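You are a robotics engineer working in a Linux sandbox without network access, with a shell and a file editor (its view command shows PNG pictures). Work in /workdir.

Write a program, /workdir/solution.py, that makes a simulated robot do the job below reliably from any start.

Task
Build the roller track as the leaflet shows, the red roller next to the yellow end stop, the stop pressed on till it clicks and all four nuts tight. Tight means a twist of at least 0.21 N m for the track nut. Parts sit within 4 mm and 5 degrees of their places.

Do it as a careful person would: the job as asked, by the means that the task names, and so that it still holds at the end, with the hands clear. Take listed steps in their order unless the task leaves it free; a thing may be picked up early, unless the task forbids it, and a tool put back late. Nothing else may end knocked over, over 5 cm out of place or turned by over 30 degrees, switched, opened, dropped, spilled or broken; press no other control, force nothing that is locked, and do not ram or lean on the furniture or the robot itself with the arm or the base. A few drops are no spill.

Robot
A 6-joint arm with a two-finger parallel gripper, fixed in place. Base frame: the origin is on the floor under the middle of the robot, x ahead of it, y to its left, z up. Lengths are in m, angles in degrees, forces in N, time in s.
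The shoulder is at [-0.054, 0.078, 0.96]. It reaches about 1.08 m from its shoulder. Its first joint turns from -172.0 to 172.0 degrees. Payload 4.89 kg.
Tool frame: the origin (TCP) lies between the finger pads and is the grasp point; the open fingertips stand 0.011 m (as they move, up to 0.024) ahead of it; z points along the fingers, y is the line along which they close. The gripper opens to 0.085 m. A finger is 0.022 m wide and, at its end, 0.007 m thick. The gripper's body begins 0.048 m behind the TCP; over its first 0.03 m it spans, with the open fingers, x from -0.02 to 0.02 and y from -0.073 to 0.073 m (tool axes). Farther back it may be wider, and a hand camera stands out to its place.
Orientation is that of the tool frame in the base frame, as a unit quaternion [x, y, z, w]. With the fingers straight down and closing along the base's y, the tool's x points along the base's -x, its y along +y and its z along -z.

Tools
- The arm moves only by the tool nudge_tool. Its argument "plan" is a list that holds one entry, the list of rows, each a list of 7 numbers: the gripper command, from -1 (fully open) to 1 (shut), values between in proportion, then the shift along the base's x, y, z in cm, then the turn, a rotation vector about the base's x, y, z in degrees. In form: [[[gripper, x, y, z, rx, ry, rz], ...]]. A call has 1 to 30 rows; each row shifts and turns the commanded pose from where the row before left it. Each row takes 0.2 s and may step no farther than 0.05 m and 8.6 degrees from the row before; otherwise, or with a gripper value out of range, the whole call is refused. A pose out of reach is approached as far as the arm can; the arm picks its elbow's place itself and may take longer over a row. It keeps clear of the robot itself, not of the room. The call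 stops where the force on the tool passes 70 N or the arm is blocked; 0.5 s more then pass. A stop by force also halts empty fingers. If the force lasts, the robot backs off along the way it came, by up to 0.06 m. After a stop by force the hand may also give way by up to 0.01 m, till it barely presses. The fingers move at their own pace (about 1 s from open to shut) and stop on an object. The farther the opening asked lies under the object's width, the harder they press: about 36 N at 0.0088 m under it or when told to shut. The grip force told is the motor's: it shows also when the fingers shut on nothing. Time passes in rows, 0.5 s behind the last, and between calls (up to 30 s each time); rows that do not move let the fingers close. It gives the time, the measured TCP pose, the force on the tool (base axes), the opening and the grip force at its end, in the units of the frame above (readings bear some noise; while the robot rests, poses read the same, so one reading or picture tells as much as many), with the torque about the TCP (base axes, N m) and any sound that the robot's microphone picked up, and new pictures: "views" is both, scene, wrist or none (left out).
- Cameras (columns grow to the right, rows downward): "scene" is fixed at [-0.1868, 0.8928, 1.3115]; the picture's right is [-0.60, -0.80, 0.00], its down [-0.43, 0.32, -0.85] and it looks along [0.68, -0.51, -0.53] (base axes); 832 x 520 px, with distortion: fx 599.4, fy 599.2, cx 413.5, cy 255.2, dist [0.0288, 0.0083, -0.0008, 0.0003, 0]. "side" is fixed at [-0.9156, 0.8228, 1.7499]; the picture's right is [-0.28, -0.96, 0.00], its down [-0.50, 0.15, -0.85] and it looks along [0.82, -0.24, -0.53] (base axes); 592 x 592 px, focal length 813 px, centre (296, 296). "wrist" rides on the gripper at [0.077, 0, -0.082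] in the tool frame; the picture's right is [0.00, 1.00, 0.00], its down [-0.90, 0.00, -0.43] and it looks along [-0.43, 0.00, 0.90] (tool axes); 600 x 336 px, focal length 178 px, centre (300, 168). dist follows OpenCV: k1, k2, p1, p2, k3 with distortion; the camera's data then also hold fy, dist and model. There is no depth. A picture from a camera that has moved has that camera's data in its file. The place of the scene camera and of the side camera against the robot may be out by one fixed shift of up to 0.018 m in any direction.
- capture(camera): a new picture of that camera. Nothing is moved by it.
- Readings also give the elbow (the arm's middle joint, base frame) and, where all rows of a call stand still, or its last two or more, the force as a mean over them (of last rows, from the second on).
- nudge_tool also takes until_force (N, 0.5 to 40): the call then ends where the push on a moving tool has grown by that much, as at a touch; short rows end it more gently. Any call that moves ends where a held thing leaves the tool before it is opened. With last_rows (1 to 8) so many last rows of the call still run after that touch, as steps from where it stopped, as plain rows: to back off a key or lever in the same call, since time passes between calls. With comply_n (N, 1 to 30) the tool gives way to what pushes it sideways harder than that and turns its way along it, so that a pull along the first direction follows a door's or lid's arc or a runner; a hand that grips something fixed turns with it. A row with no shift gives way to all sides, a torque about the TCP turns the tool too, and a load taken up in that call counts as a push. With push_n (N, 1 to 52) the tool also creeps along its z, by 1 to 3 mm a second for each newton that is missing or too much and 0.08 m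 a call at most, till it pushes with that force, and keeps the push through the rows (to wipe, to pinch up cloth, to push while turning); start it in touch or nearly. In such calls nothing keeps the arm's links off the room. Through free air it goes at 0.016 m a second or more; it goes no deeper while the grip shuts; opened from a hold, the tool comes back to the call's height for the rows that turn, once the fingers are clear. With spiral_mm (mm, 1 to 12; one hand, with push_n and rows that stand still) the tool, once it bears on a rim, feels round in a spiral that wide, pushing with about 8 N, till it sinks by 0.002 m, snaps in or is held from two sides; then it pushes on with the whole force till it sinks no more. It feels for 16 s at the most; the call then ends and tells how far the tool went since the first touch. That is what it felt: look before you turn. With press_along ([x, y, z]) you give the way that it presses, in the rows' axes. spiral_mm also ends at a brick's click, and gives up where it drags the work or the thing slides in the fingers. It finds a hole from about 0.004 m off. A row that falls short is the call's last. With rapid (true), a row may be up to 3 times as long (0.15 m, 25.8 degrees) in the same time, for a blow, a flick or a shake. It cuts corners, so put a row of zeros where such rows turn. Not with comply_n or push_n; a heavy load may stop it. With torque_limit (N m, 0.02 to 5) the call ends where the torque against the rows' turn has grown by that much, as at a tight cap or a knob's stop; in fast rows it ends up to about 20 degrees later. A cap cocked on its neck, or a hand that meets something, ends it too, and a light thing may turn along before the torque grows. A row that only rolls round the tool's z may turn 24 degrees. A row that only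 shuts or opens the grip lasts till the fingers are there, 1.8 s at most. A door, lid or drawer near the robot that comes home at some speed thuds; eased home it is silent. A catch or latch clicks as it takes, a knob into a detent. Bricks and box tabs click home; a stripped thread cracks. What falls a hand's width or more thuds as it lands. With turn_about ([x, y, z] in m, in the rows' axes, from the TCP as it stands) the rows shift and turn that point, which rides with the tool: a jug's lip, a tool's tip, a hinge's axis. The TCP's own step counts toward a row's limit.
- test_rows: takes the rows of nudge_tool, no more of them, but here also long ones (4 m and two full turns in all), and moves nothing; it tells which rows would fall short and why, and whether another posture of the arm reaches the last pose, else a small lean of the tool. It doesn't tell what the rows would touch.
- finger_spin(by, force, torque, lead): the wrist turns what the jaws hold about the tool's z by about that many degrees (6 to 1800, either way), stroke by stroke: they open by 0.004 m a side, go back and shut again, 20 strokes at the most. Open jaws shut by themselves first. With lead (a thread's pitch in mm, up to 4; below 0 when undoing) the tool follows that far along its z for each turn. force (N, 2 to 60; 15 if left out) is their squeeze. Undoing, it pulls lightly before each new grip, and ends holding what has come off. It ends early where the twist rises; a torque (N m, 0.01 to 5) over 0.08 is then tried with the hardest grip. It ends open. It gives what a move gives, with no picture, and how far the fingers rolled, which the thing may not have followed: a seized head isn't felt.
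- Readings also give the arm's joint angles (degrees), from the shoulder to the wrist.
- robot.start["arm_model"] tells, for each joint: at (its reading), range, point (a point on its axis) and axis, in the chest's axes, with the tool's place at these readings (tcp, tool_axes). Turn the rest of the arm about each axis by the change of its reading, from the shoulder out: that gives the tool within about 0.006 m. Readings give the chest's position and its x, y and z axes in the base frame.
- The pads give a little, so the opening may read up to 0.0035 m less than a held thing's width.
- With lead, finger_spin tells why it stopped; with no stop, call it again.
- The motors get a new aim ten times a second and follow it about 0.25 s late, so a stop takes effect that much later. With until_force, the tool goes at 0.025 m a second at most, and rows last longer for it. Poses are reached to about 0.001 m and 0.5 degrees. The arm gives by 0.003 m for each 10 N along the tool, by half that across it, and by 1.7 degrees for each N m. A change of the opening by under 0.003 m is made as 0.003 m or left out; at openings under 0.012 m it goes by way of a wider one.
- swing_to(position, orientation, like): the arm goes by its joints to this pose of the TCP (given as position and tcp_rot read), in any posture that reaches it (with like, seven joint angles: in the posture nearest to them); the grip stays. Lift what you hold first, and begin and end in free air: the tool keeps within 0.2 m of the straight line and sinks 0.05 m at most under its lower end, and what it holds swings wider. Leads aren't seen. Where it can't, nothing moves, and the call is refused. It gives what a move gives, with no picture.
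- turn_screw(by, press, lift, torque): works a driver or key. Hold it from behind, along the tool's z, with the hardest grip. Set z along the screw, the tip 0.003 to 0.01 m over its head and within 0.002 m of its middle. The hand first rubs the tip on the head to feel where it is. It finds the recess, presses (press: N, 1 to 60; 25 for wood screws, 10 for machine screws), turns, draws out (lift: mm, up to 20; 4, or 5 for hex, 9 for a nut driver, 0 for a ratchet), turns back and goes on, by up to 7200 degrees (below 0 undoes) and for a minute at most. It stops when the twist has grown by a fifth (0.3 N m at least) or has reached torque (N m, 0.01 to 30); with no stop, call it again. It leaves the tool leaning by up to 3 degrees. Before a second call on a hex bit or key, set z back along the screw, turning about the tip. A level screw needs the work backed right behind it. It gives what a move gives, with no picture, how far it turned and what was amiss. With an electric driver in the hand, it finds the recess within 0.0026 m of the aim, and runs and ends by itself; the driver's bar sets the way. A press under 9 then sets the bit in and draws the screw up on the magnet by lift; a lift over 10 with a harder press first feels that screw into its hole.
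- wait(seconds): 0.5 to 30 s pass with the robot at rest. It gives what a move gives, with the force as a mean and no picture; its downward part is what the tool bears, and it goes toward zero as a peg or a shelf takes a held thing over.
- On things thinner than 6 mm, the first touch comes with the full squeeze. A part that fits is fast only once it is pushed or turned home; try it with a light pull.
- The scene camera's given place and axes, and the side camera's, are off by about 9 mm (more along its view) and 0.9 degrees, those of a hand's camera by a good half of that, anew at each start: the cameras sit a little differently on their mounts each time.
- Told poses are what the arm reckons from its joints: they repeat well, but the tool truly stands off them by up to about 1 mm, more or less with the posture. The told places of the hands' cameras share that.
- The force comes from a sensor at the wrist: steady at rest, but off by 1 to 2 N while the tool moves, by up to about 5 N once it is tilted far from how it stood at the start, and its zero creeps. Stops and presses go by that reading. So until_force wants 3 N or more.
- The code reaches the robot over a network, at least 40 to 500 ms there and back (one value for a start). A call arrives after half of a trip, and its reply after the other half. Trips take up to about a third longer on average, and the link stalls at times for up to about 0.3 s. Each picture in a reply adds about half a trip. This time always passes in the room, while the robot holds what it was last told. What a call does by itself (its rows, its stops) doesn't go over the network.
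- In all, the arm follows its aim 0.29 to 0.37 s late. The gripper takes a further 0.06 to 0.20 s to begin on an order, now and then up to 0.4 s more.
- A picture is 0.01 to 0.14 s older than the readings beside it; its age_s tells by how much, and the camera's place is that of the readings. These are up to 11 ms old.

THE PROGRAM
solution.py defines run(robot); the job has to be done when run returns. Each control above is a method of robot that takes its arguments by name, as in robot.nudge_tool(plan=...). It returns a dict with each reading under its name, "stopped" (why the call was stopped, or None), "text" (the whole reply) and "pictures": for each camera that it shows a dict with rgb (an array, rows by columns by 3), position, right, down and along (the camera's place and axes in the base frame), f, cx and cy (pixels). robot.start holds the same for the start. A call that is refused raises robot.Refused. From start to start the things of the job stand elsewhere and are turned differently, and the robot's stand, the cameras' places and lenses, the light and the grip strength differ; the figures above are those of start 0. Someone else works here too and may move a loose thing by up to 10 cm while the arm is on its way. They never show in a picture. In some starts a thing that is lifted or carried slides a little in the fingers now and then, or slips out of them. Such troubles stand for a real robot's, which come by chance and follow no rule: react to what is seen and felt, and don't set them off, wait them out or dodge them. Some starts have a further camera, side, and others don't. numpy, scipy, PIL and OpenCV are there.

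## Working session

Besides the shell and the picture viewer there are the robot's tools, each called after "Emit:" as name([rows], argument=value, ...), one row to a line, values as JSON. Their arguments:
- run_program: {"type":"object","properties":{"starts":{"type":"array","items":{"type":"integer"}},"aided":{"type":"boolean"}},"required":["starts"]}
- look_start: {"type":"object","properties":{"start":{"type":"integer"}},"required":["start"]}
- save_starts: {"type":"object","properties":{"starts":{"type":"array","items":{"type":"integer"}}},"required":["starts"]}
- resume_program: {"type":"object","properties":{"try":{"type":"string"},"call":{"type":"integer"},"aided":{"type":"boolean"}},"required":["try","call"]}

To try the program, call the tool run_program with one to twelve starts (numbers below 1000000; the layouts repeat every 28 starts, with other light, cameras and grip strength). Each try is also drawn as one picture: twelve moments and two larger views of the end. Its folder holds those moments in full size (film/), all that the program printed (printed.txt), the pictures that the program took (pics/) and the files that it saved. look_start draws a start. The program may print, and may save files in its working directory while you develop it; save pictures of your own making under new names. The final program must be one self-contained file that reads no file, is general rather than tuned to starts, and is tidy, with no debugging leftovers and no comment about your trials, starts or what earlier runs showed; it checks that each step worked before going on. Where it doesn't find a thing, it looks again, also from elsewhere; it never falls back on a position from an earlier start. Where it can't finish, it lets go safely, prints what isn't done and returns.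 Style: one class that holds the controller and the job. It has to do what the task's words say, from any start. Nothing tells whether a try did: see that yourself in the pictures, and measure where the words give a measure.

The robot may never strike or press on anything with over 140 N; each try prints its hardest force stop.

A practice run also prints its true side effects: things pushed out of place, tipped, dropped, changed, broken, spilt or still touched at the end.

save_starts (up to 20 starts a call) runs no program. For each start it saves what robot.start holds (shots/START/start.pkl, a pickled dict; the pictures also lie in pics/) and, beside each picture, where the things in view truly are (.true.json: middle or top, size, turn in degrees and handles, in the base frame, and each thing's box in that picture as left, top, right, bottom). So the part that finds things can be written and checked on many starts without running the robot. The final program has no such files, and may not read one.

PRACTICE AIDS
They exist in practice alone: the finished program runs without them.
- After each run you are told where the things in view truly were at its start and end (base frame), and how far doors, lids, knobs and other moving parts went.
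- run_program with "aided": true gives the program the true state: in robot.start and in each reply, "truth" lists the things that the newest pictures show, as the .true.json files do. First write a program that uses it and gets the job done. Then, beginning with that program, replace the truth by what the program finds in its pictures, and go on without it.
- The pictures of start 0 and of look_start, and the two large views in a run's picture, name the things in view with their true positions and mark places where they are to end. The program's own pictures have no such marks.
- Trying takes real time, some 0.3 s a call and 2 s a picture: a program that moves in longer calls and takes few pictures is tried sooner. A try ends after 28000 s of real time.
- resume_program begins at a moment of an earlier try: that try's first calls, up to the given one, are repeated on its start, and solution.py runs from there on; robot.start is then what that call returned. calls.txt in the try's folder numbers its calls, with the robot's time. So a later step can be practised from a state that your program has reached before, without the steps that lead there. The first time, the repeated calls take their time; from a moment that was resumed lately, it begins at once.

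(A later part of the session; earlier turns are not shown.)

```bash
cd /workdir && cat src/b_vision.py | head -520
```

```text
def make_view(picture, mount, gain, tool=None, opening=85):
    """A picture with its camera's pose and the maps that the fits work on."""
    told = np.eye(4)
    axes = np.transpose([picture["right"], picture["down"], picture["along"]])
    told[:3, :3] = Rotation.from_matrix(axes).as_matrix()
    told[:3, 3] = np.multiply(picture["position"], 1000)
    lens = picture.get("dist")
    view = SimpleNamespace(
        told=told, camera=told @ mount, tool=tool,
        focal=np.array([picture["f"], picture.get("fy") or picture["f"]]),
        centre=np.array([picture["cx"], picture["cy"]]) - 0.5,
        lens=(0, 0) if lens is None else lens[:2])
    view.rgb = (np.asarray(picture["rgb"]) * gain).astype(np.float32)
    view.light = cv2.GaussianBlur((view.rgb / 255) ** 1.7, (0, 0), 0.6)
    view.smooth = cv2.GaussianBlur(view.rgb, (0, 0), 0.8)
    view.slopes, view.colours = slope_maps(view.smooth), colour_maps(view.smooth)
    view.blurred = {}
    hidden = np.ones(view.rgb.shape[:2], np.uint8)
    hidden[3:-3, 3:-3] = 0
    if tool is not None:
        for box in gripper_boxes(opening):
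            pixels = project(view, apply(tool, box)).clip(-3000, 3000)
            cv2.fillConvexPoly(hidden, cv2.convexHull(pixels.round().astype(np.int32)), 1)
    view.hidden = cv2.dilate(hidden, np.ones((5, 5), np.uint8)) > 0
    return view


def slope_maps(rgb):
    """Three maps that, weighted by x x, x y and y y of a normal, tell of an edge across it."""
    across, down = np.gradient(rgb, axis=1), np.gradient(rgb, axis=0)
    slopes = np.dstack([(across ** 2).sum(2), 2 * (across * down).sum(2), (down ** 2).sum(2)])
    return slopes / (slopes[..., :1] + slopes[..., 2:] + 30)


def colour_maps(rgb):
    """How much each pixel looks like each of COLOURS, from 0 to 1."""
    red, green, blue = np.moveaxis(np.log(rgb + 6), 2, 0)
    warmth, level = red - blue, rgb[..., 1]
    grey = ramp(warmth, -0.48, -0.33) * ramp(warmth, 0.32, 0.15)
    reddish = ramp(red - green, 0.5, 0.75)
    yellow = ramp(green - blue, 0.6, 0.85) * (1 - reddish)
    return np.dstack([
        grey * ramp(level, 25, 45), yellow, ramp(warmth, -0.33, -0.5), reddish,
        grey * ramp(level, 70, 110), grey * ramp(level, 55, 85),
        grey * ramp(level, 115, 90)]).astype(np.float32)


def gripper_boxes(opening):
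    """The corners of boxes that cover the gripper as the hand camera sees it, in tool axes."""
    tip, half = fingertip(opening), opening / 2
    boxes = [corners((-34, -30, -75), (34, 30, -67)), corners((-20, -30, -75), (20, 30, -53))]
    for side in (X + Y + Z, X - Y + Z):
        pad = corners((-11, half, tip - 38), (11, half + 7, tip))
        joint = corners((-12, half + 2, tip - 56), (12, half + 31, tip - 48))
        back = corners((-7, half + 2, tip - 30), (7, half + 13, tip - 13))
        root = corners((-20, 8, -75), (20, 70, -70))
        knuckle = corners((-19, half + 1, tip - 50), (19, half + 13, tip - 42))
        boxes += [pad * side, back * side, np.vstack([knuckle, joint, root]) * side]
    return boxes


def gripper_points(opening):
    """Points all over the gripper, its camera and the wrist, in tool axes."""
    boxes = [*gripper_boxes(opening), corners((60, -46, -110), (98, 46, -72)),
             corners((-42, -42, -240), (42, 42, -70))]
    return np.vstack([lattice(box, 6 if len(box) == 8 else 3) for box in boxes])


def project(view, points):
    local = (points - view.camera[:3, 3]) @ view.camera[:3, :3]
    flat = local[..., :2] / np.maximum(local[..., 2:], 1.0)
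    if any(view.lens):
        square = np.minimum((flat ** 2).sum(-1, keepdims=True), 1.5)
        flat = flat * (1 + view.lens[0] * square + view.lens[1] * square ** 2)
    return flat * view.focal + view.centre


def back_project(view, pixels, height):
    flat = (np.asarray(pixels) - view.centre) / view.focal
    rays = np.c_[flat, np.ones(len(flat))] @ view.camera[:3, :3].T
    return view.camera[:3, 3] + rays * (height - view.camera[2, 3]) / rays[:, 2:]


def cells(view, pixels):
    """Row and column indices of pixels; those outside fall on the hidden border."""
    rows, columns = view.hidden.shape
    return ((pixels[..., 1] + 0.5).clip(0, rows - 1).astype(int),
            (pixels[..., 0] + 0.5).clip(0, columns - 1).astype(int))


def colour_at(view, points, colour, unseen=np.nan):
    where = cells(view, project(view, points))
    return np.where(view.hidden[where], unseen, view.colours[(*where, COLOURS.index(colour))])


def covered(points, eye, kind, place):
    """Which points lie behind a part's box, seen from the eye."""
    start, half = apply(inv(place), eye), SHAPES[kind].size / 2
    rays = apply(inv(place), points) - start + 1e-9
    near, far = (-half - 0.5 - start) / rays, (half + 0.5 - start) / rays
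    enter, leave = np.minimum(near, far).max(1), np.maximum(near, far).min(1)
    return (enter < leave) & (enter > 0) & ((1 - enter) * norm(rays, axis=1) > 2)


def outline(view, parts, others=()):
    """The edge points of parts, given as (kind, pose), that the view should show."""
    eye, found = view.camera[:3, 3], []
    for index, (kind, place) in enumerate(parts):
        shape = SHAPES[kind]
        rows, offset = shape.edges.copy(), apply(inv(place), eye)
        if shape.axis is None:
            near_face = rows[:, :3] * np.sign(offset) > shape.size / 2 - 2.5
            rows = rows[(near_face & (abs(offset) > shape.size / 2)).any(1)]
        else:
            offset -= offset @ shape.axis * shape.axis
            radius, ends = shape.size[1] / 2, np.outer(shape.barrel, shape.axis)
            facing, sine = offset / norm(offset), radius / norm(offset)
            for sign in (-1, 1) if sine < 0.9 else ():
                out = sine * facing + sign * np.sqrt(1 - sine ** 2) * np.cross(shape.axis, facing)
                front = (offset - radius * out) / norm(offset - radius * out)
                side = line_edge(*(radius * out + ends), front, out, radius, 0, shape.colour)
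                rows = np.vstack([rows, side])
        rows[:, :3] = apply(place, rows[:, :3])
        rows[:, 3:9] = (rows[:, 3:9].reshape(-1, 3) @ place[:3, :3].T).reshape(-1, 6)
        for other in [*parts[:index], *parts[index + 1:], *others]:
            rows = rows[~covered(rows[:, :3], eye, *other)]
        found.append(rows)
    rows = np.vstack(found)
    points, first, second = rows[:, :3], rows[:, 3:6], rows[:, 6:9]
    pixels = project(view, points)
    along = project(view, points + 0.1 * np.cross(first, second)) - pixels
    normals = along[:, ::-1] * (1, -1) / (norm(along, axis=1, keepdims=True) + 1e-9)
    widths, inward = [], []
    for face, other, width in ((first, second, rows[:, 9:10]), (second, first, rows[:, 10:11])):
        span = ((project(view, points - other * np.minimum(width, 10)) - pixels) * normals).sum(1)
        facing = ((eye - points) * face).sum(1) > 0
        widths.append(abs(span) * facing * np.maximum(width[:, 0] / 10, 1))
        inward.append(np.sign(span))
    wide, narrow = np.maximum(*widths), np.minimum(*widths)
    inward = np.where(widths[0] > widths[1], *inward)[:, None] * normals
    keep = (wide > 2.5) & ~view.hidden[cells(view, pixels)]
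    return SimpleNamespace(
        view=view, points=points[keep], pixels=pixels[keep], inward=inward[keep],
        depth=np.minimum(wide[keep, None] / 2, 3), colour=rows[keep, 11].astype(int),
        sharp=((narrow < 0.3) | (narrow > 2.8))[keep], outer=narrow[keep] < 0.3)


def scorer(edges, frame, count):
    """Two functions of many steps about a frame: how far each moves the edges in their picture,
    and how well it lays them on the picture when that is blurred."""
    view, few = edges.view, np.random.default_rng(0).permutation(len(edges.points))[:count]
    local = apply(inv(frame), edges.points[few])
    inward, depth, colour = edges.inward[few], edges.depth[few], edges.colour[few]
    weights = np.c_[inward[:, 0] ** 2, inward.prod(1), inward[:, 1] ** 2]

    def pixels_for(steps):
        turns = Rotation.from_rotvec(steps[:, 3:], degrees=True).as_matrix()
        return project(view, apply(frame, local @ turns.transpose(0, 2, 1) + steps[:, None, :3]))

    def sway(steps):
        return abs(((pixels_for(steps) - edges.pixels[few]) * inward).sum(2)).mean(1)

    def score(steps, blur):
        if blur not in view.blurred:
            view.blurred[blur] = [cv2.GaussianBlur(maps, (0, 0), blur)
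                                  for maps in (view.slopes * (1 + blur / 2), view.colours)]
        slopes, colours = view.blurred[blur]
        pixels = pixels_for(steps)
        on, inside, outside = (cells(view, pixels + k * inward) for k in (0, depth, -2 - blur))
        like = colours[(*inside, colour)]
        total = (slopes[on] * weights).sum(2).clip(0, 1) * (0.3 + 0.7 * like)
        total += 0.5 * (like - edges.outer[few] * colours[(*outside, colour)])
        return np.where(view.hidden[on], 0.3, total).mean(1)

    return sway, score


def search(outlines, frame, spread):
    """The motion, within the spread about a frame, that best lays outlines on their pictures."""
    sways, scores = zip(*(scorer(edges, frame, 40 + 100 // len(outlines)) for edges in outlines))
    sway = np.mean([sway(np.diag(spread)) for sway in sways], axis=0) + 0.1
    random = np.random.default_rng(0)
    steps = random.uniform(-1, 1, (3000, 6)) * spread
    steps[0] = 0
    for blur in (6, 3.6, 2.2, 1.3, 0.8, 0.45):
        if blur > max(norm(sway) / 5.5, 1):
            continue
        best = steps[np.argsort(-sum(score(steps, blur) for score in scores))[:30]]
        jitter = random.normal(size=(30, 30, 6)) * np.minimum(blur / sway, 0.3) * spread
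        jitter[:, 0] = 0
        steps = (best[:, None] + jitter).reshape(-1, 6).clip(-spread, spread)
    return frame @ twist(best[0]) @ inv(frame)


def measure(edges, reach):
    """Where the picture's nearest edge lies, in pixels inward of each point; nan if none does."""
    view = edges.view
    offsets = np.arange(-reach - 1, reach + 1.1, 0.5)
    line = edges.pixels[:, None] + offsets[:, None] * edges.inward[:, None]
    profile = 0
    for aside in (-0.8, 0.8):
        grid = (line + aside * edges.inward[:, None, ::-1] * (1, -1)).astype(np.float32)
        profile = profile + cv2.remap(view.light, grid[..., 0], grid[..., 1], cv2.INTER_CUBIC)
    slope = norm(profile[:, 2:] - profile[:, :-2], axis=2)
    before, here, after = slope[:, :-2], slope[:, 1:-1], slope[:, 2:]
    floor = np.maximum(0.4 * slope.max(1), 0.035 * norm(profile, axis=2).mean(1))
    peak = (here >= before) & (here > after) & (here > floor[:, None])
    place = offsets[2:-2] + 0.25 * (before - after) / np.minimum(before - 2 * here + after, -1e-9)
    nearest = np.where(peak, abs(place), np.inf).argmin(1)
    return np.where(peak.any(1), place[np.arange(len(place)), nearest], np.nan)


def register(views, parts, frame, spread, others=()):
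    """Fit parts, moved as one, to pictures. The spread tells how far they may be off along and
    about the frame's axes. Gives their motion, its quality, and the edges that were matched."""
    spread, motion = np.array(spread, float), np.eye(4)
    for reach in ([0] if spread[:3].max() > 2 else []) + [2.5, 1.5, 1.5]:
        moved = [(kind, motion @ place) for kind, place in parts]
        outlines = [outline(view, moved, others) for view in views]
        outlines = [edges for edges in outlines if len(edges.points) >= 16]
        if not outlines:
            return SimpleNamespace(motion=np.eye(4), quality=0.0, marks=[])
        if not reach:
            motion = search(outlines, frame, spread)
            continue
        for edges in outlines:
            edges.found = measure(edges, reach)
            edges.good = good = edges.sharp & np.isfinite(edges.found)
            edges.local = apply(inv(motion @ frame), edges.points[good])
            edges.wanted = edges.pixels[good] + edges.found[good, None] * edges.inward[good]

        def misses(step):
            return np.concatenate([misfit(edges, frame @ twist(step)) for edges in outlines])

        sofar = inv(frame) @ motion @ frame
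        step = np.r_[sofar[:3, 3], turn_between(np.eye(4), sofar)]
        slope = 100 * np.transpose([misses(step + unit) - misses(step) for unit in np.eye(6) / 100])
        for scale in (reach, reach / 2, 0.5, 0.4):
            miss = misses(step)
            weighted = slope.T / (1 + (miss / scale) ** 2) ** 2
            step -= np.linalg.solve(weighted @ slope + np.diag(spread ** -2.0),
                                    weighted @ miss + step * spread ** -2.0)
        motion = frame @ twist(step) @ inv(frame)
    marks = sorted(judge(edges, motion @ frame) for edges in outlines)
    quality = sum(marks[-3:]) / min(len(views), max(2, len(marks)), 3)
    return SimpleNamespace(motion=motion, quality=quality, marks=marks, outlines=outlines)


def best_fit(views, parts, frame, spreads, others=()):
    """Fit with one spread after the other; a wider one has to do clearly better to be taken."""
    best = register(views, parts, frame, spreads[0], others)
    for spread in spreads[1:]:
        if best.quality < 0.92:
            fit = register(views, parts, frame, spread, others)
            best = fit if fit.quality > best.quality + 0.07 else best
    return best


def misfit(edges, frame):
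    """By how many pixels the matched edges miss the picture's, with their frame at a pose."""
    pixels = project(edges.view, apply(frame, edges.local))
    return ((pixels - edges.wanted) * edges.inward[edges.good]).sum(1)


def judge(edges, frame):
    """From 0 to 1: whether the edges are there, with the right colour inside and another one
    outside. The worst side counts for half."""
    view, agree = edges.view, ~edges.sharp & np.isfinite(edges.found)
    agree[edges.good] = abs(misfit(edges, frame)) < 0.9
    inside = cells(view, edges.pixels + edges.depth * edges.inward)
    outside = cells(view, edges.pixels - 2.5 * edges.inward)
    inner, outer = view.smooth[inside], view.smooth[outside]
    contrast = ramp(norm(inner - outer, axis=1) / (norm(inner + outer, axis=1) + 40), 0.02, 0.06)
    score = (agree * (0.25 + 0.75 * view.colours[(*inside, edges.colour)])
             * np.where(edges.outer, contrast, 1))
    alike = edges.inward @ edges.inward.T > 0.8
    return (score.mean() + ((alike @ score + 3 * score.mean()) / (alike.sum(1) + 3)).min()) / 2


def seek_bed(view, heights):
    """Find the bare bed by its yellow arrow on a grey plate. Gives its pose and the fit."""
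    grid = np.mgrid[-180:181:10, -120:121:10, 8:9].reshape(3, -1).T
    on_plate = (abs(grid[:, 0]) < 145) & (abs(grid[:, 1]) < 90)
    plate = grid[on_plate & ((abs(grid[:, 0]) > 75) | (abs(grid[:, 1]) > 30))]
    around = grid[(abs(grid[:, 0]) > 165) | (abs(grid[:, 1]) > 105)]
    arrow = np.array([(x, 0, 8) for x in range(-50, 50, 8)] + [(26, 11, 8), (26, -11, 8)])
    yellow = (view.colours[..., COLOURS.index("yellow")] > 0.3) & ~view.hidden
    count, labels, stats, _ = cv2.connectedComponentsWithStats(yellow.astype(np.uint8))
    guesses = []
    for label in (k for k in range(1, count) if 12 < stats[k, cv2.CC_STAT_AREA] < 8000):
        pixels = np.argwhere(labels == label)[:, ::-1]
        for height, flip in product(heights, (0, 180)):
            points = back_project(view, pixels, height + 8)
            axis = np.linalg.eigh(np.cov(points[:, :2].T))[1][:, 1]
            place = pose(points.mean(0) - 8 * Z, bearing(axis) + flip)
            score = (colour_at(view, apply(place, arrow), "yellow", 0.3).mean()
                     * colour_at(view, apply(place, plate), "grey", 0.6).mean() ** 2
                     * (1 - colour_at(view, apply(place, around), "grey", 0.5).mean()))
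            guesses.append((score, place))
    best = None, SimpleNamespace(quality=0.0)
    for score, place in ranked(guesses)[:4]:
        if score > 0.15:
            fit = register([view], [("bed", place)], place, (14, 14, 20, 1.5, 1.5, 5))
            if fit.quality > best[1].quality:
                best = fit.motion @ place, fit
    return best


def plan_view(view, maps, frame, half, height, cell):
    """Maps of a picture laid flat at a height about a frame; where they are seen; their points."""
    xs, ys = (np.arange(-h, h, cell) for h in half)
    points = apply(frame, np.dstack([*np.meshgrid(xs, ys), np.zeros((len(ys), len(xs)))]))
    points[..., 2] = height
    pixels = project(view, points)
    flat = cv2.remap(maps.astype(np.float32), pixels.astype(np.float32), None, cv2.INTER_LINEAR)
    return flat, ~view.hidden[cells(view, pixels)], points


def kernels(length, width, yaw, cell):
    """Two filters for a footprint with these half sizes: for its colour and for its long edges."""
    radius = int((np.hypot(length, width) + 14) / cell)
    xs, ys = np.meshgrid(*[np.arange(-radius, radius + 1) * cell] * 2)
    cos, sin = toward(yaw)[:2]
    a, b = abs(xs * cos + ys * sin) - length, abs(ys * cos - xs * sin) - width
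    ends = (b < 0) & (a > 3) & (a < 12)
    if length == width:
        a = b = np.hypot(xs, ys) - length
        ends = (b > 3) & (b < 10)
    inside, sides = np.maximum(a, b) < -1, (a < 12) & (b > 3) & (b < 10)
    rim = (a < 3) & (abs(b) < 3)
    colour = inside / inside.sum() - 0.4 * sides / sides.sum() - 0.3 * ends / ends.sum()
    return colour.astype(np.float32), (rim / rim.sum()).astype(np.float32)


def peaks(image, least):
    """The local peaks of an image over a least height, as (height, index), the highest first."""
    found = np.argwhere((image > least) & (image >= cv2.dilate(image, np.ones((11, 11)))))
    return ranked((image[at], at) for at in map(tuple, found))


def guesses(view, kind, rest, frame, known, possible):
    """Where a picture may show a part that rests in a given way near a frame on the table, as
    (score, pose). The edges of known parts don't count; possible tells which points do."""
    shape, cell, rest = SHAPES[kind], 2.5, pose(rest[0] * Z, 0, *rest[1:])
    length, width, tall = (abs(rest[:3, :3]) @ shape.size / 2).round(1)
    level = frame[2, 3] + rest[2, 3] + tall * (shape.axis is None or abs(rest[2, :3] @ shape.axis))
    novel = np.ones(view.hidden.shape, np.uint8)
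    novel[cells(view, outline(view, known).pixels)] = 0
    maps = np.dstack([view.smooth, view.colours[..., COLOURS.index(shape.colour)],
                      cv2.erode(novel, np.ones((5, 5)))])
    flat, seen, points = plan_view(view, maps, frame, (340, 290), level, cell)
    colour = np.where(seen, flat[..., 3], 0.3)
    slopes = slope_maps(flat[..., :3]) * (flat[..., 4] * seen)[..., None]
    yaws = [0] if length == width else np.arange(0, 180, 300 / max(length, width))
    scores = []
    for yaw in yaws:
        x, y, _ = toward(yaw + 90)
        edges = slopes @ np.float32((1, 0, 1) if length == width else (x * x, x * y, y * y))
        scores.append(sum(cv2.filter2D(image, -1, kernel, borderType=cv2.BORDER_REPLICATE)
                          for image, kernel in zip((colour, edges), kernels(length, width, yaw, cell))))
    top, which = np.max(scores, axis=0) * possible(points), np.argmax(scores, axis=0)
    yaws = bearing(frame[:3, 0]) + np.array(yaws)
    return [(score, pose([*points[at][:2], frame[2, 3]], yaws[which[at]]) @ rest)
            for score, at in peaks(top, 0.7)[:8]]


def fit_resting(views, kind, place, known):
    """Fit a part that rests about as given. Gives the quality and the pose."""
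    turn = 1000 / SHAPES[kind].size[0]
    spreads = (8, 8, 1, 0.2, 0.2, min(turn, 15)), (10, 8, 10, 6, min(turn, 8), min(turn, 15))
    fit = best_fit(views, [(kind, place)], footing(kind, place)[0], spreads, known)
    place = unrolled(kind, fit.motion @ place)
    return fit.quality, slots_up(views, place) if kind == "rail" and place[2, 2] < 0.7 else place


def fit_fallen(views, kind, place, eye, known):
    """Fit a part that lies higher along the line of sight than given, and perhaps aslant."""
    frame, ray = footing(kind, place)[0], eye - place[:3, 3]
    place, frame = shifted(place, 20 / ray[2] * ray), shifted(frame, 20 / ray[2] * ray)
    frame[:3, 2] = ray / norm(ray)
    frame[:3, 1] = np.cross(ray, frame[:3, 0]) / norm(np.cross(ray, frame[:3, 0]))
    frame[:3, 0] = np.cross(frame[:3, 1], frame[:3, 2])
    size = SHAPES[kind].size[0]
    tilt = np.clip(4000 / size, 14, 30)
    fit = register(views, [(kind, place)], frame,
                   (8 + size / 20, 8, 34 * norm(ray) / ray[2], tilt, tilt, tilt / 2), known)
    return fit_resting(views, kind, unrolled(kind, fit.motion @ place), known)


def brassiness(rgb):
    return ramp(np.log((rgb[..., 1] + 6) / (rgb[..., 2] + 6)), 0.4, 0.65)


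def bare_bed(view, known):
    """Where a picture should show the bed itself, which is the first of the known parts."""
    mask = np.zeros(view.hidden.shape, np.uint8)
    for index, (kind, place) in enumerate(known):
        pixels = project(view, apply(place, SHAPES[kind].edges[:, :3])).clip(-3000, 3000)
        cv2.fillConvexPoly(mask, cv2.convexHull(pixels.round().astype(np.int32)), int(index == 0))
    return cv2.dilate(mask, np.ones((5, 5), np.uint8))


def nut_spots(views, frame, known, possible):
    """The points on and over the table where most views agree on something small, black or brass.
    Black says nothing in front of the bed, which is as dark."""
    cell, found = 2.5, []
    maps = [np.dstack([view.colours[..., COLOURS.index("black")], brassiness(view.smooth),
                       bare_bed(view, known)]) for view in views]
    for height in frame[2, 3] + np.array([12, 24, 42, 52]):
        total = count = 0
        for view, image in zip(views, maps):
            flat, seen, points = plan_view(view, image, frame, (600, 320), height, cell)
            near = norm(points - known[0][1][:3, 3], axis=2) < 240
            seen[near] &= ~np.any([covered(points[near], view.camera[:3, 3], *part) for part in known], 0)
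            weight = np.dstack([seen * (1 - flat[..., 2]), seen])
            total, count = total + weight * flat[..., :2], count + weight
        for layer, radius in enumerate((11, 7)):
            mean = (total / (count + 1))[..., layer]
            top = cv2.filter2D(mean ** 2, -1, kernels(radius, radius, 0, cell)[0]) * possible(points)
            found += [(score, layer, points[at]) for score, at in peaks(top, 0.02)]
    spots = [], []
    for _, layer, point in ranked(found):
        if (len(spots[layer]) < 10 and gap(point[None], known) > 3
                and all(norm((point - other)[:2]) > 18 for other in spots[layer])):
            spots[layer].append(point)
    return spots[0] + spots[1]


def fit_tumbled(views, point, known):
    """Fit a nut that lies any way up near a point. Gives the quality and the pose. It has to lie
    clear of the known parts and, unless its knob is on top, to show its brass."""
    def fit(place, shift, tilt):
        result = register(views, [("nut", place)], place, [shift] * 3 + [tilt, tilt, 0.1], known)
        place = unrolled("nut", result.motion @ place)
        boss = apply(place, [(0, y, -7) for y in (-5, 0, 5)]) + 3 * Z
        shown = np.mean([brassiness(view.smooth[cells(view, project(view, boss))]) for view in views])
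        quality = sum(result.marks) / max(2, len(result.marks))
        quality *= ramp(gap(apply(place, SHAPES["nut"].edges[:, :3]), known), -8, -2)
        return quality * (1 if place[2, 2] > 0.4 else 0.5 + 0.7 * ramp(shown, 0.05, 0.4)), place

    def remoteness(view):
        shown = len(outline(view, [("nut", pose(point))], known).points) > 16
        return norm(view.camera[:3, 3] - point) * (1 if shown else 10)

    views = sorted(views, key=remoteness)[:4]
    turns = [(0, 0), (0, 180), *product(range(0, 360, 60), (55, 110))]
    finds = ranked(fit(pose(point, *turn), 10, 25) for turn in turns)[:3]
    return ranked(finds + [fit(place, 3, 12) for _, place in finds])[0]


def slots_up(views, place):
    """The pose of a rail that lies on its side, rolled so that its slots are at +z."""
    face, contrast = 10 * np.sign(place[2, 1]), 0
    for view, side in product(views, (1, -1)):
        slot, land = (cells(view, project(view, apply(place, [(x, face, 9 * side) for x in xs])))
                      for xs in (SLOTS, SLOTS + 20))
        seen = ~view.hidden[slot] & ~view.hidden[land]
        contrast += side * norm(view.smooth[slot] - view.smooth[land], axis=1)[seen].sum()
    return place if contrast > 0 else place @ pose(roll=180)


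def distinct(kind, found):
    """Of finds that claim the same room, keep the best. Each begins with its score and pose."""
    kept = []
    for find in ranked(found):
        if not any((abs(apply(inv(other[1]), find[1][:3, 3])) < SHAPES[kind].size / 2).all()
                   for other in kept):
            kept.append(find)
    return kept


def bare_table(views, frame):
    """Points on the table, each with its distance from the nearest thing or edge."""
    bare, cell = False, 4
    for view in views:
        logs = np.log(cv2.GaussianBlur(view.rgb, (0, 0), 1.5) + 6)
        maps = np.dstack([np.diff(logs), np.hypot(*np.gradient(logs[..., 1]))])
        flat, seen, points = plan_view(view, maps, frame, (720, 400), frame[2, 3], cell)
        near = (abs(apply(inv(frame), points)) < (500, 200, 1)).all(2) & seen
        tint = norm(flat[..., :2] - np.median(flat[near, :2], axis=0), axis=2)
        bare = bare | (seen & (tint < 0.13) & (flat[..., 2] < 0.035))
    bare = np.pad(cv2.medianBlur(bare.astype(np.uint8), 3), 1)
    room = cell * cv2.distanceTransform(bare, cv2.DIST_L2, 5)[1:-1, 1:-1]
    return points[::2, ::2].reshape(-1, 3), room[::2, ::2].ravel()


def table_frame(points, room, frame):
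    """The frame, turned square to the table's ends and set midway between them; and how far off
    they are."""
    xs, ys, _ = apply(inv(frame), points[room > 0]).round().T
    rows = np.unique(ys[abs(ys + 50) < 170])
    ends = np.array([(xs[ys == y].min(), xs[ys == y].max()) for y in rows])

    def misses(line):
        return (ends - line[:2] + line[2] * rows[:, None]).ravel()

    left, right, slope = least_squares(misses, [*np.median(ends, axis=0), 0], loss="cauchy", f_scale=4).x
    return frame @ pose((left + right) / 2 * X, bearing((1, slope))), (right - left) / 2


def solve_mount(shots, bed):
    """From the bed's matched edges in several views: how the hand camera sits on its mount, where the
    bed is, and the typical miss in pixels."""
    start = np.r_[np.zeros(6), bed[:3, 3], bearing(bed[:3, 0]), np.zeros(3 * len(shots))]
    doubt = np.r_[[6] * 3, [0.7] * 3, [50] * 4, [0.06] * 3 * len(shots)]

    def misses(x):
        rows = [(x - start) / doubt]
        for edges, slack in zip(shots, x[10:].reshape(-1, 3)):
            edges.view.camera = edges.view.told @ twist(x[:6])
            rows.append(misfit(edges, pose(x[6:9] + slack, x[9])))
        return np.concatenate(rows)

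    x = least_squares(misses, start).x
    x = least_squares(misses, x, loss="soft_l1", f_scale=0.3).x
    return twist(x[:6]), pose(x[6:9], x[9]), np.percentile(abs(misses(x)), 75)
```

```bash
cd /workdir && tail -n +520 src/b_vision.py; cat src/c_arm.py
```

```text
def levelled(place, height):
    return pose([*place[:2, 3], height], bearing(place[:3, 0]))


def hand(point, heading, pitch=0):
    """A tool pose with the fingers down and the camera looking toward the heading. With a pitch
    below 0 the gripper leans back, over its camera."""
    return pose(point, heading, pitch) @ DOWN


def shifted(place, offset):
    return pose(offset) @ place


class RollerTrack:
    """The arm's controller and the job."""

    def __init__(self, robot):
        self.robot = robot
        self.read(robot.start)
        self.aim = self.tool
        self.opening = 85.0
        self.mount, self.gain = np.eye(4), np.ones(3)
        self.bed = self.table = self.table_end = self.room = None
        self.built = [("bed", np.eye(4))]
        self.loose, self.bumps = [], []
        self.surveys = 0
        self.held, self.clicked = None, False
        self.links = self.measure_links(robot.start)

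    # ---- The arm ----

    @staticmethod
    def measure_links(start):
        model = start["arm_model"]
        points = 1000 * (np.array(model["point"]) + start["chest position"])
        tcp = 1000 * (np.array(model["tcp"]) + start["chest position"])
        axis, fingers = np.array(model["axis"][1]), np.array(model["axis"][6])
        flat = points - np.outer(points @ axis, axis)
        tool = (tcp - points[5]) @ fingers
        wrist = tcp - tool * fingers
        return SimpleNamespace(
            shoulder=np.r_[points[0, :2], points[1, 2]], tool=tool,
            arm=norm(flat[3] - flat[1]) + norm(flat[4] - flat[3]),
            aside=(wrist - points[0]) @ axis, wrist=norm(wrist - wrist @ axis * axis - flat[4]))

    def wrist_joints(self, place):
        """For a tool pose: the wrist's two joints and the forearm's end; and the first joint's angle."""
        links, fingers = self.links, place[:3, 2]
        wrist = place[:3, 3] - links.tool * fingers
        way = (wrist - links.shoulder)[:2]
        first = bearing(way) - np.degrees(np.arcsin(links.aside / max(norm(way), 200)))
        aside = toward(first + 90)
        inner = wrist - links.wrist * np.cross(fingers, aside) / norm(np.cross(fingers, aside))
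        return np.array([wrist, inner, inner - links.aside * aside]), first

    def posture(self, place):
        """For a tool pose: how much farther the arm could stretch, its first and its last joint."""
        (wrist, inner, forearm), first = self.wrist_joints(place)
        back, out = place[:3, 0], wrist - inner
        spare = self.links.arm - norm(forearm - self.links.shoulder)
        return spare, first, bearing((-back @ out, np.cross(back, out) @ place[:3, 2]))

    def reaches(self, place, spare=6):
        stretch, _, last = self.posture(place)
        return stretch > spare and abs(last) < 168

    def outward(self, point):
        return bearing(point - self.links.shoulder)

    def within_reach(self, place, spare=6):
        """The pose, drawn toward the robot as far as is needed to reach it."""
        for _ in range(6):
            lack = max(0, spare - self.posture(place)[0])
            place = shifted(place, -lack * toward(self.outward(place[:3, 3])))
        return place

    def read(self, reply):
        self.reply = reply
        self.tool = pose(np.multiply(reply["position"], 1000))
        self.tool[:3, :3] = Rotation.from_quat(reply["tcp_rot"]).as_matrix()
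        self.width = 1000 * reply["width"]
        self.force = np.array(reply.get("mean force", reply["wrist_force"]))

    def send(self, path, rest=0, **options):
        """One call through a list of poses. Tells whether all of it ran."""
        rows, last = [], self.aim
        for place in [*path, *[path[-1]] * rest]:
            row = [1 - self.opening / 42.5, *(place - last)[:3, 3] / 10, *turn_between(last, place)]
            rows.append([round(float(value), 5) for value in row])
            last = place
        self.read(self.robot.nudge_tool(plan=[rows], **options))
        self.aim = last
        self.clicked |= "heard: snap" in self.reply["text"]
        if self.held and self.width < self.held.width:
            self.held, self.aim = None, self.tool
            raise RuntimeError("it slipped out of the fingers")
        return not self.reply["stopped"] and "out of reach" not in self.reply["text"]

    def line_to(self, goal, step):
        """Poses on the straight way to the goal, turning the way that the last joint allows."""
        start = self.aim
        (_, first, last), (_, new_first, new_last) = self.posture(start), self.posture(goal)
        swing = wrap(new_first - first) - (new_last - last)
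        swing += wrap(bearing(goal[:3, 1]) - bearing(start[:3, 1]) - swing)
        lean = turn_between(start, pose(yaw=-swing) @ goal)
        way = (goal - start)[:3, 3]
        count = int(max(norm(way) / step, np.hypot(swing, norm(lean)) / 8)) + 1
        path = []
        for share in np.arange(1, count + 1) / count:
            place = pose(yaw=share * swing) @ twist(np.r_[0, 0, 0, share * lean]) @ start
            place[:3, 3] = start[:3, 3] + share * way
            path.append(place)
        return path

    def move(self, goal, rest=0, **options):
        """Move through free air, bending the way inward where it would leave the arm's reach.
        Where the arm meets something, it backs off and keeps the place in mind."""
        start = self.aim
        for _ in range(2):
            path, last = [], self.aim
            for place in self.line_to(goal, 28 if self.held else 42):
                place = self.within_reach(place, 2)
                count = int(norm((place - last)[:3, 3]) / 48) + 1
                path += [blend(last, place, (index + 1) / count) for index in range(count)]
                last = place
            while len(path) > 27 and self.send(path[:27]):
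                path = path[27:]
            if len(path) <= 27 and self.send(path, rest, **options):
                return
            self.aim = self.tool
            if self.reply["stopped"]:
                self.bumps += [("pin", pose(joint)) for joint in self.wrist_joints(self.tool)[0]]
                self.send(self.line_to(start, 15)[:4])
                self.aim = self.tool
                raise RuntimeError("the arm met something on its way")
        raise RuntimeError("the arm did not get where it was sent")

    def settle(self, goal):
        """Move to a pose exactly, correcting by the readings."""
        for _ in range(4):
            self.move(goal, 2)
            self.aim = blend(self.aim, self.tool, 0.6)
            if norm((self.tool - goal)[:2, 3]) + 2 * norm(turn_between(self.tool, goal)) < 1.3:
                break

    def feel(self, goal, force=4, step=5, **options):
        """Move slowly and straight until something pushes back. Tells whether something did."""
        start, path = self.aim, self.line_to(goal, step)
        for first in range(0, len(path), 28):
            if not self.send(path[first:first + 28], until_force=force, **options):
                way = (goal - start)[:3, 3]
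                share = np.clip((self.tool - start)[:3, 3] @ way / (way @ way + 1e-9), 0, 1)
                self.aim = blend(start, goal, share)
                return True
        return False

    def wiggle(self, size, rise=-1.4):
        """Sweep the hand to and fro by a hair as it sinks or rises, so that a hole finds its stud
        or comes free of it."""
        sweep = [(0, 1.5), (0, -1.5), (0.9, -1.5), (0.9, 1.5), (-0.9, 1.5), (-0.9, -1.5), (0, 0)]
        offsets = np.c_[size * np.repeat(sweep, 2, axis=0), np.linspace(0, rise, 15)[1:]]
        self.send([shifted(self.aim, self.bed[:3, :3] @ offset) for offset in offsets])

    def touch(self, point):
        """Set the shut fingertips on a point from above. Tells how much higher they met something."""
        goal = hand(point + fingertip(0) * Z, bearing(-self.aim[:3, 0]))
        self.move(shifted(self.aim, max(0, (goal - self.aim)[2, 3] + 45) * Z))
        if self.opening:
            self.grip(0)
        self.settle(shifted(goal, 25 * Z))
        self.feel(shifted(goal, -5 * Z), 4, 3)
        return (self.tool - goal)[2, 3]

    def grip(self, opening, **options):
        self.opening = float(np.clip(opening, 0, 85))
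        self.send([self.aim], 1, **options)

    def rise(self, height):
        """Go straight up till the TCP is at least that high over the table."""
        lift = self.table[2, 3] + height - self.aim[2, 3]
        if lift > 1:
            self.move(self.within_reach(shifted(self.aim, lift * Z)))

    # ---- Looking ----

    def view(self):
        """The hand camera's picture of the last call."""
        return make_view(self.reply["pictures"]["wrist"], self.mount, self.gain,
                         self.tool, self.width)

    def look(self, goal=None):
        self.move(self.aim if goal is None else goal, 3, views="wrist")
        if goal is not None:
            self.aim = blend(self.aim, self.tool, 0.8)
        return self.view()

    def viewpoint(self, point, heading, pitch, distance):
        """A tool pose from which the hand camera has a point in its clear field. Where that is
        out of reach, it is swung about the point toward the robot."""
        place = hand((0, 0, 0), heading, pitch)
        place = shifted(place, -apply(place, (-0.2 * X + 0.98 * Z) * distance + (77, 0, -82)))
        for _ in range(16):
            if self.posture(shifted(place, point))[0] < 6:
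                place = twist(np.r_[0, 0, 0, 2.5 * toward(self.outward(point) - 90)]) @ place
        return self.within_reach(shifted(place, point))

    def front(self):
        """The bed's frame, turned so that its y points away from the robot."""
        away = self.bed[:3, 1] @ (self.bed[:3, 3] - self.links.shoulder) > 0
        return self.bed @ pose(yaw=0 if away else 180)

    def find_bed(self):
        """Find the bed roughly, in the first pictures or else by looking round."""
        heights = np.arange(-400, -39, 20) + self.links.shoulder[2]
        finds = [seek_bed(make_view(picture, np.eye(4), 1, self.tool if name == "wrist" else None),
                          heights) for name, picture in self.robot.start["pictures"].items()]
        guesses = [place for place, fit in sorted(finds, key=lambda find: -find[1].quality)
                   if fit.quality > 0.45]
        self.move(self.within_reach(shifted(self.aim, max(0, 1080 - self.aim[2, 3]) * Z)))
        goals = [self.viewpoint(place[:3, 3], self.outward(place[:3, 3]), -10, 420)
                 for place in guesses]
        ahead = self.outward(self.aim[:3, 3])
        goals += [hand(self.links.shoulder + 550 * toward(angle) + 150 * Z, angle, -20)
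                  for angle in np.clip(ahead + np.array([0, -30, -60, -90, 0, 30, 60]), -130, 130)]
        for goal in goals:
            place, fit = seek_bed(self.look(goal), heights)
            if fit.quality > 0.6:
                self.bed = levelled(place, place[2, 3])
                return
        raise RuntimeError("the bed was not found")

    def calibrate(self):
        """Look at the bed from several sides to learn its pose and the camera's own."""
        for _ in range(3):
            shots = []
            for turn, pitch, distance in ((0, -10, 330), (0, -35, 300), (80, -20, 260), (80, 15, 250),
                                          (0, 0, 240), (-80, 15, 250), (-80, -20, 260)):
                heading = bearing(self.front()[:3, 1]) + turn
                view = self.look(self.viewpoint(self.bed[:3, 3], heading, pitch, distance))
                place, fit = seek_bed(view, self.bed[2, 3] + np.array([-20, 0, 20]))
                if fit.quality > 0.6:
                    self.bed = levelled(place, place[2, 3])
                    if not shots:
                        self.balance(view)
                    shots += fit.outlines
            if len(shots) >= 5:
                mount, bed, miss = solve_mount(shots, self.bed)
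                if miss < 0.55:
                    self.mount, self.bed = mount, bed
                    self.table = self.front()
                    return
        raise RuntimeError("the bed was not seen well enough to measure it")

    def balance(self, view):
        """Set the camera's colour gains by the bed's grey."""
        grid = np.mgrid[-120:121:10, -70:71:10, 8:9].reshape(3, -1).T
        where = cells(view, project(view, apply(self.bed, grid[abs(grid[:, 1]) > 30])))
        self.gain = self.gain * BED_RGB / np.median(view.rgb[where][~view.hidden[where]], axis=0)
```

```bash
cd /workdir && head -350 src/d_job.py
```

```text
    # ---- What lies where ----

    def assembly(self):
        return [(kind, self.bed @ place) for kind, place in self.built]

    def in_hand(self):
        return [(self.held.kind, self.tool @ self.held.grip)] if self.held else []

    def others(self, part=None):
        """All that is known to lie about, but for one loose part."""
        return self.assembly() + [other for other in self.loose if other is not part]

    def obstacles(self, part=None):
        return self.others(part) + [("pin", self.bed @ pin) for pin in PINS] + self.bumps

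    def missing(self, kind):
        return HANDLING[kind].count - sum(name == kind for name, _ in self.others())

    def loose_parts(self, kind):
        parts = [part for part in self.loose if part[0] == kind]
        if not parts:
            raise RuntimeError(f"no loose {kind} is in sight")
        return parts

    def track(self, views, wide=(15, 15, 1, 0.05, 0.05, 6), fresh=()):
        """Update the bed's pose from pictures. Rollers roll in their slots and only hide things."""
        bed = levelled(self.bed, self.table[2, 3])
        firm = [(kind, bed @ place) for kind, place in self.built if "roller" not in kind]
        others = [part for part in self.assembly() if "roller" in part[0]]
        others += [*fresh, *self.in_hand(), *self.loose]
        fit = best_fit(views, firm, bed, [(2, 2, 0.5, 0.05, 0.05, 0.7), wide], others)
        if fit.quality < 0.38:
            raise RuntimeError("the track is not where it was seen")
        place = fit.motion @ bed
        self.bed = levelled(place, place[2, 3])
        if len(self.built) in (2, 3):
            self.gauge(views, others)

    def gauge(self, views, others):
        """Rails have play on their studs: measure the plate by itself, and each rail against it."""
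        parts = self.assembly()
        fits = [register(views, [part], part[1], (1.5, 1.5, 0.1, 0.02, 0.02, 0.5),
                         others + [other for other in parts if other is not part]) for part in parts]
        if fits[0].quality > 0.5:
            place = fits[0].motion @ self.bed
            self.bed = levelled(place, place[2, 3])
            for index, ((kind, place), fit) in enumerate(zip(parts, fits)):
                if index and fit.quality > 0.5:
                    self.built[index] = kind, levelled(inv(self.bed) @ fit.motion @ place, 23)

    def on_table(self, points):
        """Which points lie over the table. At its back, where the leaflet stands, they have to be
        next to bare table."""
        aside, behind, _ = np.moveaxis(apply(inv(self.table), points), -1, 0)
        bare = KDTree(self.room[0][self.room[1] > 6, :2])
        near = bare.query(points[..., :2], distance_upper_bound=32)[0] < np.inf
        return (abs(aside) < self.table_end - 12) & (behind > -310) & ((behind < 125) | near)

    def survey(self, seats=()):
        """Look over the whole table for the track, the loose parts and the room between them;
        and again from nearer and from aside if a part is missing. It may also have dropped into
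        one of the given seats."""
        self.rise(150)
        self.opening, self.surveys = 12, self.surveys + 1
        views, frames = [], []
        for step, stagger, turn, distance in ((200, 0, 0, 420),
                                              (150, 90, 20 + 15 * (self.surveys % 4), 290)):
            if apply(inv(self.table), self.tool[:3, 3])[0] > 0:
                step = -step
            for index in range(5):
                pitch, side = ((-22, 1), (5, -1))[(index + self.surveys) % 2]
                frames.append(self.table @ pose(((index - 2) * step, -60 - side * stagger, 0)))
                heading = bearing(self.table[:3, 1]) + side * turn
                views.append(self.look(self.viewpoint(frames[-1][:3, 3], heading, pitch, distance)))
            self.take_stock(views, frames, seats)
            if not any(map(self.missing, HANDLING)):
                break
        if self.missing("nut"):
            self.hunt(views)

    def take_stock(self, views, frames, seats):
        self.room = bare_table(views, self.table)
        if self.table_end is None:
            self.table, self.table_end = table_frame(*self.room, self.table)
        with suppress(RuntimeError):
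            self.track(views[1:4], (110, 110, 1, 0.05, 0.05, 30))
        known, self.loose = self.loose, []
        for part in known + [(kind, self.bed @ seat) for kind, seat in seats]:
            others = self.assembly() + [other for other in known
                                        if norm((other[1] - part[1])[:3, 3]) > 10]
            self.accept(part[0], [fit_resting(views, *part, others)], 0.6)
        for fallen, kind in product((False, True), HANDLING):
            if not self.missing(kind) or (fallen and kind == "nut"):
                continue
            rests = SHAPES[kind].rests[:None if fallen or kind == "stop" else 1]
            finds, others = [], self.others()
            for rest in rests:
                found = [(*guess, view.camera[:3, 3]) for view, frame in zip(views, frames)
                         for guess in guesses(view, kind, rest, frame, others, self.on_table)]
                for _, place, eye in distinct(kind, found)[:5 + self.missing(kind)]:
                    if fallen:
                        finds.append(fit_fallen(views, kind, place, eye, others))
                    elif not clashes(kind, place, others):
                        finds.append(fit_resting(views, kind, place, others))
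            self.accept(kind, finds, 0.45 if fallen else 0.58)

    def hunt(self, views):
        """Look closely at the places to which a missing nut may have tumbled."""
        others = self.others()
        finds = [fit_tumbled(views, point, others)
                 for point in nut_spots(views, self.table, others, self.on_table)]
        on_plate = [fit_tumbled(views, apply(self.bed, (x, y, 22)), others)
                    for x, y in product((-138, 138), range(-60, 61, 20))]
        finds += [find for find in on_plate if find[1][2, 2] < 0.4]
        finds = [find for find in finds if find[0] > 0.25 and self.may_lie("nut", find[1])]
        for _, place in distinct("nut", finds)[:6]:
            if self.missing("nut"):
                point = place[:3, 3]
                self.rise(150)
                close = [self.look(self.viewpoint(point, self.outward(point) + turn, pitch, 200))
                         for turn, pitch in ((-50, -15), (0, 15), (50, -15))]
                self.accept("nut", [fit_tumbled(close, point, self.others())], 0.53)

    def may_lie(self, kind, place):
        """Whether a part can be at a pose: over the table and clear of all that is known."""
        lowest = apply(place, SHAPES[kind].edges[:, :3])[:, 2].min() - self.table[2, 3]
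        return lowest > -6 and self.on_table(place[:3, 3]) and not clashes(kind, place, self.others())

    def accept(self, kind, finds, least):
        """Count the best finds of a kind as loose parts, as far as such parts are missing."""
        for quality, place in ranked(finds):
            if quality > least and self.missing(kind) and self.may_lie(kind, place):
                self.loose.append((kind, place))

    def sight(self, part, view):
        """Update a loose part's pose from a close picture. Tells how far it was off."""
        kind, place = part
        tumbled = kind == "nut" and place[2, 2] < 0.99
        tilt = 8 if tumbled else 0.2
        spread = 9, 9, 1, tilt, tilt, tilt if kind == "nut" else 600 / SHAPES[kind].size[0]
        fit = register([view], [part], pose(place[:3, 3]), spread, self.others(part))
        if fit.quality < (0.33 if tumbled else 0.45):
            raise RuntimeError(f"the {kind} is not where it was seen")
        off = norm(bulk(kind, fit.motion @ place) - bulk(*part), axis=1).max()
        place[:] = unrolled(kind, fit.motion @ place)
        return off

    def lies_flat(self, part):
        """Whether a part rests on the table on one of its faces."""
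        frame, size = footing(*part)
        return frame[2, 2] > 0.975 and frame[2, 3] - size[2] / 2 < self.table[2, 3] + 4

    def sits_at(self, part, seat, slack):
        """Whether both ends of a part are over their places in a seat, and no higher than the slack."""
        kind, place = part
        end = SHAPES[kind].size / 2 * X * (kind != "nut")
        local = inv(self.bed @ seat) @ place
        miss = abs(local[:3, 3]) + abs(abs(local[:3, :3] @ end) - end)
        return norm(miss[:2]) < 5 and miss[2] < slack and local[2, 2] > 0.9

    def check_hold(self, view):
        """Measure how the held part lies between the fingers."""
        kind = self.held.kind
        place = self.tool @ centred(kind, self.held.grip)
        frame = self.tool @ DOWN @ pose(-fingertip(self.width) * Z)
        firm = 4 if kind == "nut" else 1
        spreads = [(slide, 0.4, slide / firm, 0.05, turn / firm, 0.2)
                   for slide, turn in ((0.6, 0.3), (12, 12), (30, 35))]
        fit = best_fit([view], [(kind, place)], frame, spreads[:2])
        if fit.quality < 0.4:
            fit = best_fit([view], [(kind, place)], frame, spreads)
        if fit.quality > 0.33:
            self.held.grip = inv(self.tool) @ fit.motion @ place

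    # ---- Taking and carrying ----

    def crowding(self, tool, opening, obstacles):
        """A cost for a tool pose: high where it is out of reach, where the gripper comes near
        things, and where the wrist does or stands out over the table's ends."""
        if not (self.reaches(tool) and self.reaches(shifted(tool, 60 * Z), 2)):
            return np.inf
        points, joints = apply(tool, gripper_points(opening)), self.wrist_joints(tool)[0]
        near = [part for part in obstacles if gap(tool[None, :3, 3], [part]) < 200]
        _, behind, height = apply(inv(self.table), points).T
        leaflet = (135 + 0.5 * height - behind).min()
        clear = min(gap(points, near), height.min() + 3)
        aside, _, level = apply(inv(self.table), joints).T
        wrist = min(gap(joints, obstacles), level.min(), self.table_end - abs(aside).max()) - 70
        return (2 * max(0, 3 - clear) + 10 * max(0, -clear)
                + 0.1 * max(0, -leaflet) + 0.5 * max(0, -wrist))

    def grasp_for(self, part, flip=False):
        """The best way to take a part: its cost, the tool pose, the opening and the width to grip.
        A grasp for a flip comes in aslant, from the side that is to come up."""
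        kind, place = part
        handling, obstacles = HANDLING[kind], self.obstacles(part)
        frame, (length, width, tall) = footing(kind, place)
        yaws, plays, options = (0, 180), (18, 12, 8) if width > 40 else (12, 8), []
        if kind == "nut" and (not flip or place[2, 2] < -0.7):
            frame = pose(place[:3, 3], bearing(place[:3, 2]))
            yaws = range(0, 360, 20) if abs(place[2, 2]) > 0.9 else (0, 180, 15, 195, -15, 165)
            tall, plays = 16, plays if self.lies_flat(part) else (18, 12, 8)
        outlying = 0.3 * max(0, abs(apply(inv(self.table), place[:3, 3])[0]) - 330)
        if flip and kind == "rail":
            frame, yaws = frame @ pose(yaw=bearing(place[:3, 2] @ frame[:3, :3])), (0,)
            width, plays, options = 34, (2,), [(outlying, (11.5, 0, 0), FLIP)]
        elif flip:
            if abs(place[2, 0]) > 0.7:
                yaws = (bearing(place[:3, 2] @ frame[:3, :3]),)
            point = max(length / 2 - 26, -4), 0, max(tall / 2 - 24, 11 - tall / 2)
            options = [(outlying, point, FLIP)]
        else:
            floor = self.table[2, 3] + (0.5 if tall < 10 else 4)
            for depth, back, lean in product(handling.depths, handling.offsets, range(0, 29, 7)):
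                lowest = floor + 11 * np.sin(np.radians(lean))
                cost = (0.3 * lean + 1.5 * handling.offsets.index(back)
                        + 0.4 * (handling.depths[0] - depth))
                options.append((cost, (-back, 0, tall / 2 - depth, lowest), -lean))
        best = np.inf, None, None
        for yaw, (cost, point, pitch), play in product(yaws, options, plays):
            tool = frame @ pose(yaw=yaw) @ hand(point[:3], 0, pitch)
            lift = max(0, point[3] - tool[2, 3]) if len(point) > 3 else 0
            tool = shifted(tool, lift * Z) @ pose(-fingertip(width) * Z)
            cost += 0.01 * abs(self.posture(tool)[2]) + 0.15 * (18 - play) + 0.5 * lift
            if cost < best[0]:
                cost += self.crowding(tool, width + play, obstacles)
                best = min(best, (cost, tool, min(width + play, 85)), key=lambda grasp: grasp[0])
        return (*best, width)

    def travel(self, goal):
        """Go to a pose from above, turning over the table's front, where nothing tall stands."""
        tops = [bulk(*part)[:, 2].max() - self.table[2, 3] for part in self.others()]
        lowest = bulk(*self.in_hand()[0])[:, 2].min() if self.held else self.tool[2, 3] - 35
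        height = max(STUD_TOP, *tops) + 18 + self.tool[2, 3] - lowest
        self.rise(height)
        above = shifted(goal, max(0, self.table[2, 3] + height - goal[2, 3]) * Z)
        if self.held and SHAPES[self.held.kind].size[0] > 100:
            for place in (self.aim, above):
                behind = apply(inv(self.table), apply(place @ self.held.grip, (0, 0, 0)))[1] + 30
                self.move(self.within_reach(shifted(place, -max(0, behind) * self.table[:3, 1])))
        self.move(self.within_reach(above))

    def take(self, part, flip=False):
        """Pick a loose part up, looking at it closely first."""
        kind, place = part
        askew, off = kind == "nut" and not self.lies_flat(part), np.inf
        for turn in range(4):
            cost, tool, opening, width = self.grasp_for(part, flip)
            if cost > 60:
                raise RuntimeError(f"the gripper can't get at the {kind}")
            top = bulk(*part)[:, 2].max() - apply(tool, fingertip(width) * Z)[2]
            self.opening = opening
            above = hand(tool[:3, 3], bearing(tool[:3, 1]) - 90) if flip else tool
            above = self.within_reach(shifted(above, (top + 45) * Z))
            if off < (5 if askew else 1.5) and norm(turn_between(self.aim, above)) < 25:
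                break
            if not turn or norm(turn_between(self.aim, above)) > 10:
                self.travel(above)
            off = self.sight(part, self.look(above))
        if flip:
            self.move(shifted(tool, (top + 45) * Z))
        self.move(shifted(tool, (top + 12) * Z))
        if self.feel(tool, 6, 6):
            if self.tool[2, 3] - tool[2, 3] > 3.5:
                tips = [(0, side * (opening / 2 + 3.5), fingertip(opening)) for side in (-1, 1)]
                self.bumps = self.bumps[-4:] + [("pin", pose(tip - 30 * Z)) for tip in apply(self.tool, tips)]
                raise RuntimeError(f"something is in the way to the {kind}")
            self.move(shifted(self.aim, 0.7 * Z))
        self.grip(0)
        if not (13 < self.width < 35 if askew else abs(self.width - width) < 2.5):
            raise RuntimeError(f"the fingers did not shut on the {kind}")
        self.loose, self.bumps = [other for other in self.loose if other is not part], []
        grip = inv(self.tool) @ (pose(place[:3, 3]) if askew else place)
        self.held = SimpleNamespace(kind=kind, width=13 if askew else self.width - 4, opening=opening,
                                    grip=centred(kind, grip), askew=askew)
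        self.held.home = self.tool @ self.held.grip
        self.move(shifted(self.aim, 25 * Z))

    def nearest(self, kind):
        """The loose part of a kind that is best to take next; one that lies on the track comes first."""
        def cost(part):
            return (min(self.grasp_for(part)[0], 100) + 0.05 * gap(bulk(*part), [("bed", self.bed)])
                    - 50 * self.on_track(part))

        return min(self.loose_parts(kind), key=cost)

    def on_track(self, part):
        points = apply(inv(self.bed), bulk(*part))
        return bool(((abs(points[:, :2]) < (155, 100)).all(1) & (points[:, 2] > 7)).any())

    def let_go(self):
        """Open the fingers and draw them off the part."""
        opening, self.held = self.held.opening, None
        self.grip(opening)
        self.move(shifted(self.aim, -25 * self.aim[:3, 2]))

    def free_spots(self, avoid):
        """Places on the table's front half with room for the held part and for the hand, each
        with a cost."""
        points, room = self.room
        need = min(norm(SHAPES[self.held.kind].size) / 2 + 20, 70)
        local = apply(inv(self.table), points)
        reach = norm((points - self.links.shoulder)[:, :2], axis=1)
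        keep = (room > need / 2) & (local[:, 1] < -20) & (reach > 400) & (reach < 850)
        points, room = points[keep], room[keep]
        if not len(points):
            raise RuntimeError(f"there is no room to put the {self.held.kind} down")
        track = distances(points, [("bed", self.bed), *avoid])
        room = np.min([room, track - 15, distances(points, self.loose)], axis=0)
        costs = (0.02 * norm(points - self.tool[:3, 3], axis=1) - np.minimum(room, need)
                 - 0.3 * np.minimum(track, 2 * need)) / 3
        spots = []
        while len(spots) < 4 and costs.min() < np.inf:
            spots.append((costs.min(), points[costs.argmin()]))
            costs[norm(points - spots[-1][1], axis=1) < 70] = np.inf
        return spots

    def set_aside(self, flip=False, avoid=()):
        """Set the held part on a free spot of the table, tipped by a quarter turn if asked, and
        so that it can be tipped further if it has to be."""
        kind, held = self.held.kind, self.held
        tool = inv(footing(kind, held.home)[0]) @ held.home @ inv(held.grip)
        lean = np.degrees(np.arcsin(tool[2, 0]))
        best = np.inf, held.home
        for (cost, spot), turn in product(self.free_spots(avoid), range(-135, 136, 15)):
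            place = squared(hand(spot, self.outward(spot) + turn, lean - 90 * flip) @ held.grip, Z)
            place[:3, 3] = spot + footing(kind, place)[1][2] / 2 * Z
            cost += 0.01 * abs(turn) + self.overhang(kind, place)
            if cost < best[0]:
                cost += self.crowding(place @ inv(held.grip), held.opening, self.obstacles())
            if cost < best[0] and place[2, 2] < 0.7:
                cost += sum(min(self.grasp_for((kind, place @ pose(roll=roll)), True)[0], 25)
                            for roll in ((0, 180) if kind == "stop" else (0,)))
            best = min(best, (cost, place), key=lambda option: option[0])
        part = self.put_down(best[1])
        if held.askew:
            self.loose.pop()
            self.survey()
            return self.nearest(kind)
        return part

    def overhang(self, kind, place):
        """A cost for a place on the table: high where the part would not lie on bare table."""
        points, room = self.room
        body = bulk(kind, place)
        under = distances(points + (place[2, 3] - self.table[2, 3]) * Z, [(kind, place)]) < 10
        return (room[under] < 1).sum() + max(0, 15 - gap(body, self.others()))

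    def put_down(self, place):
```

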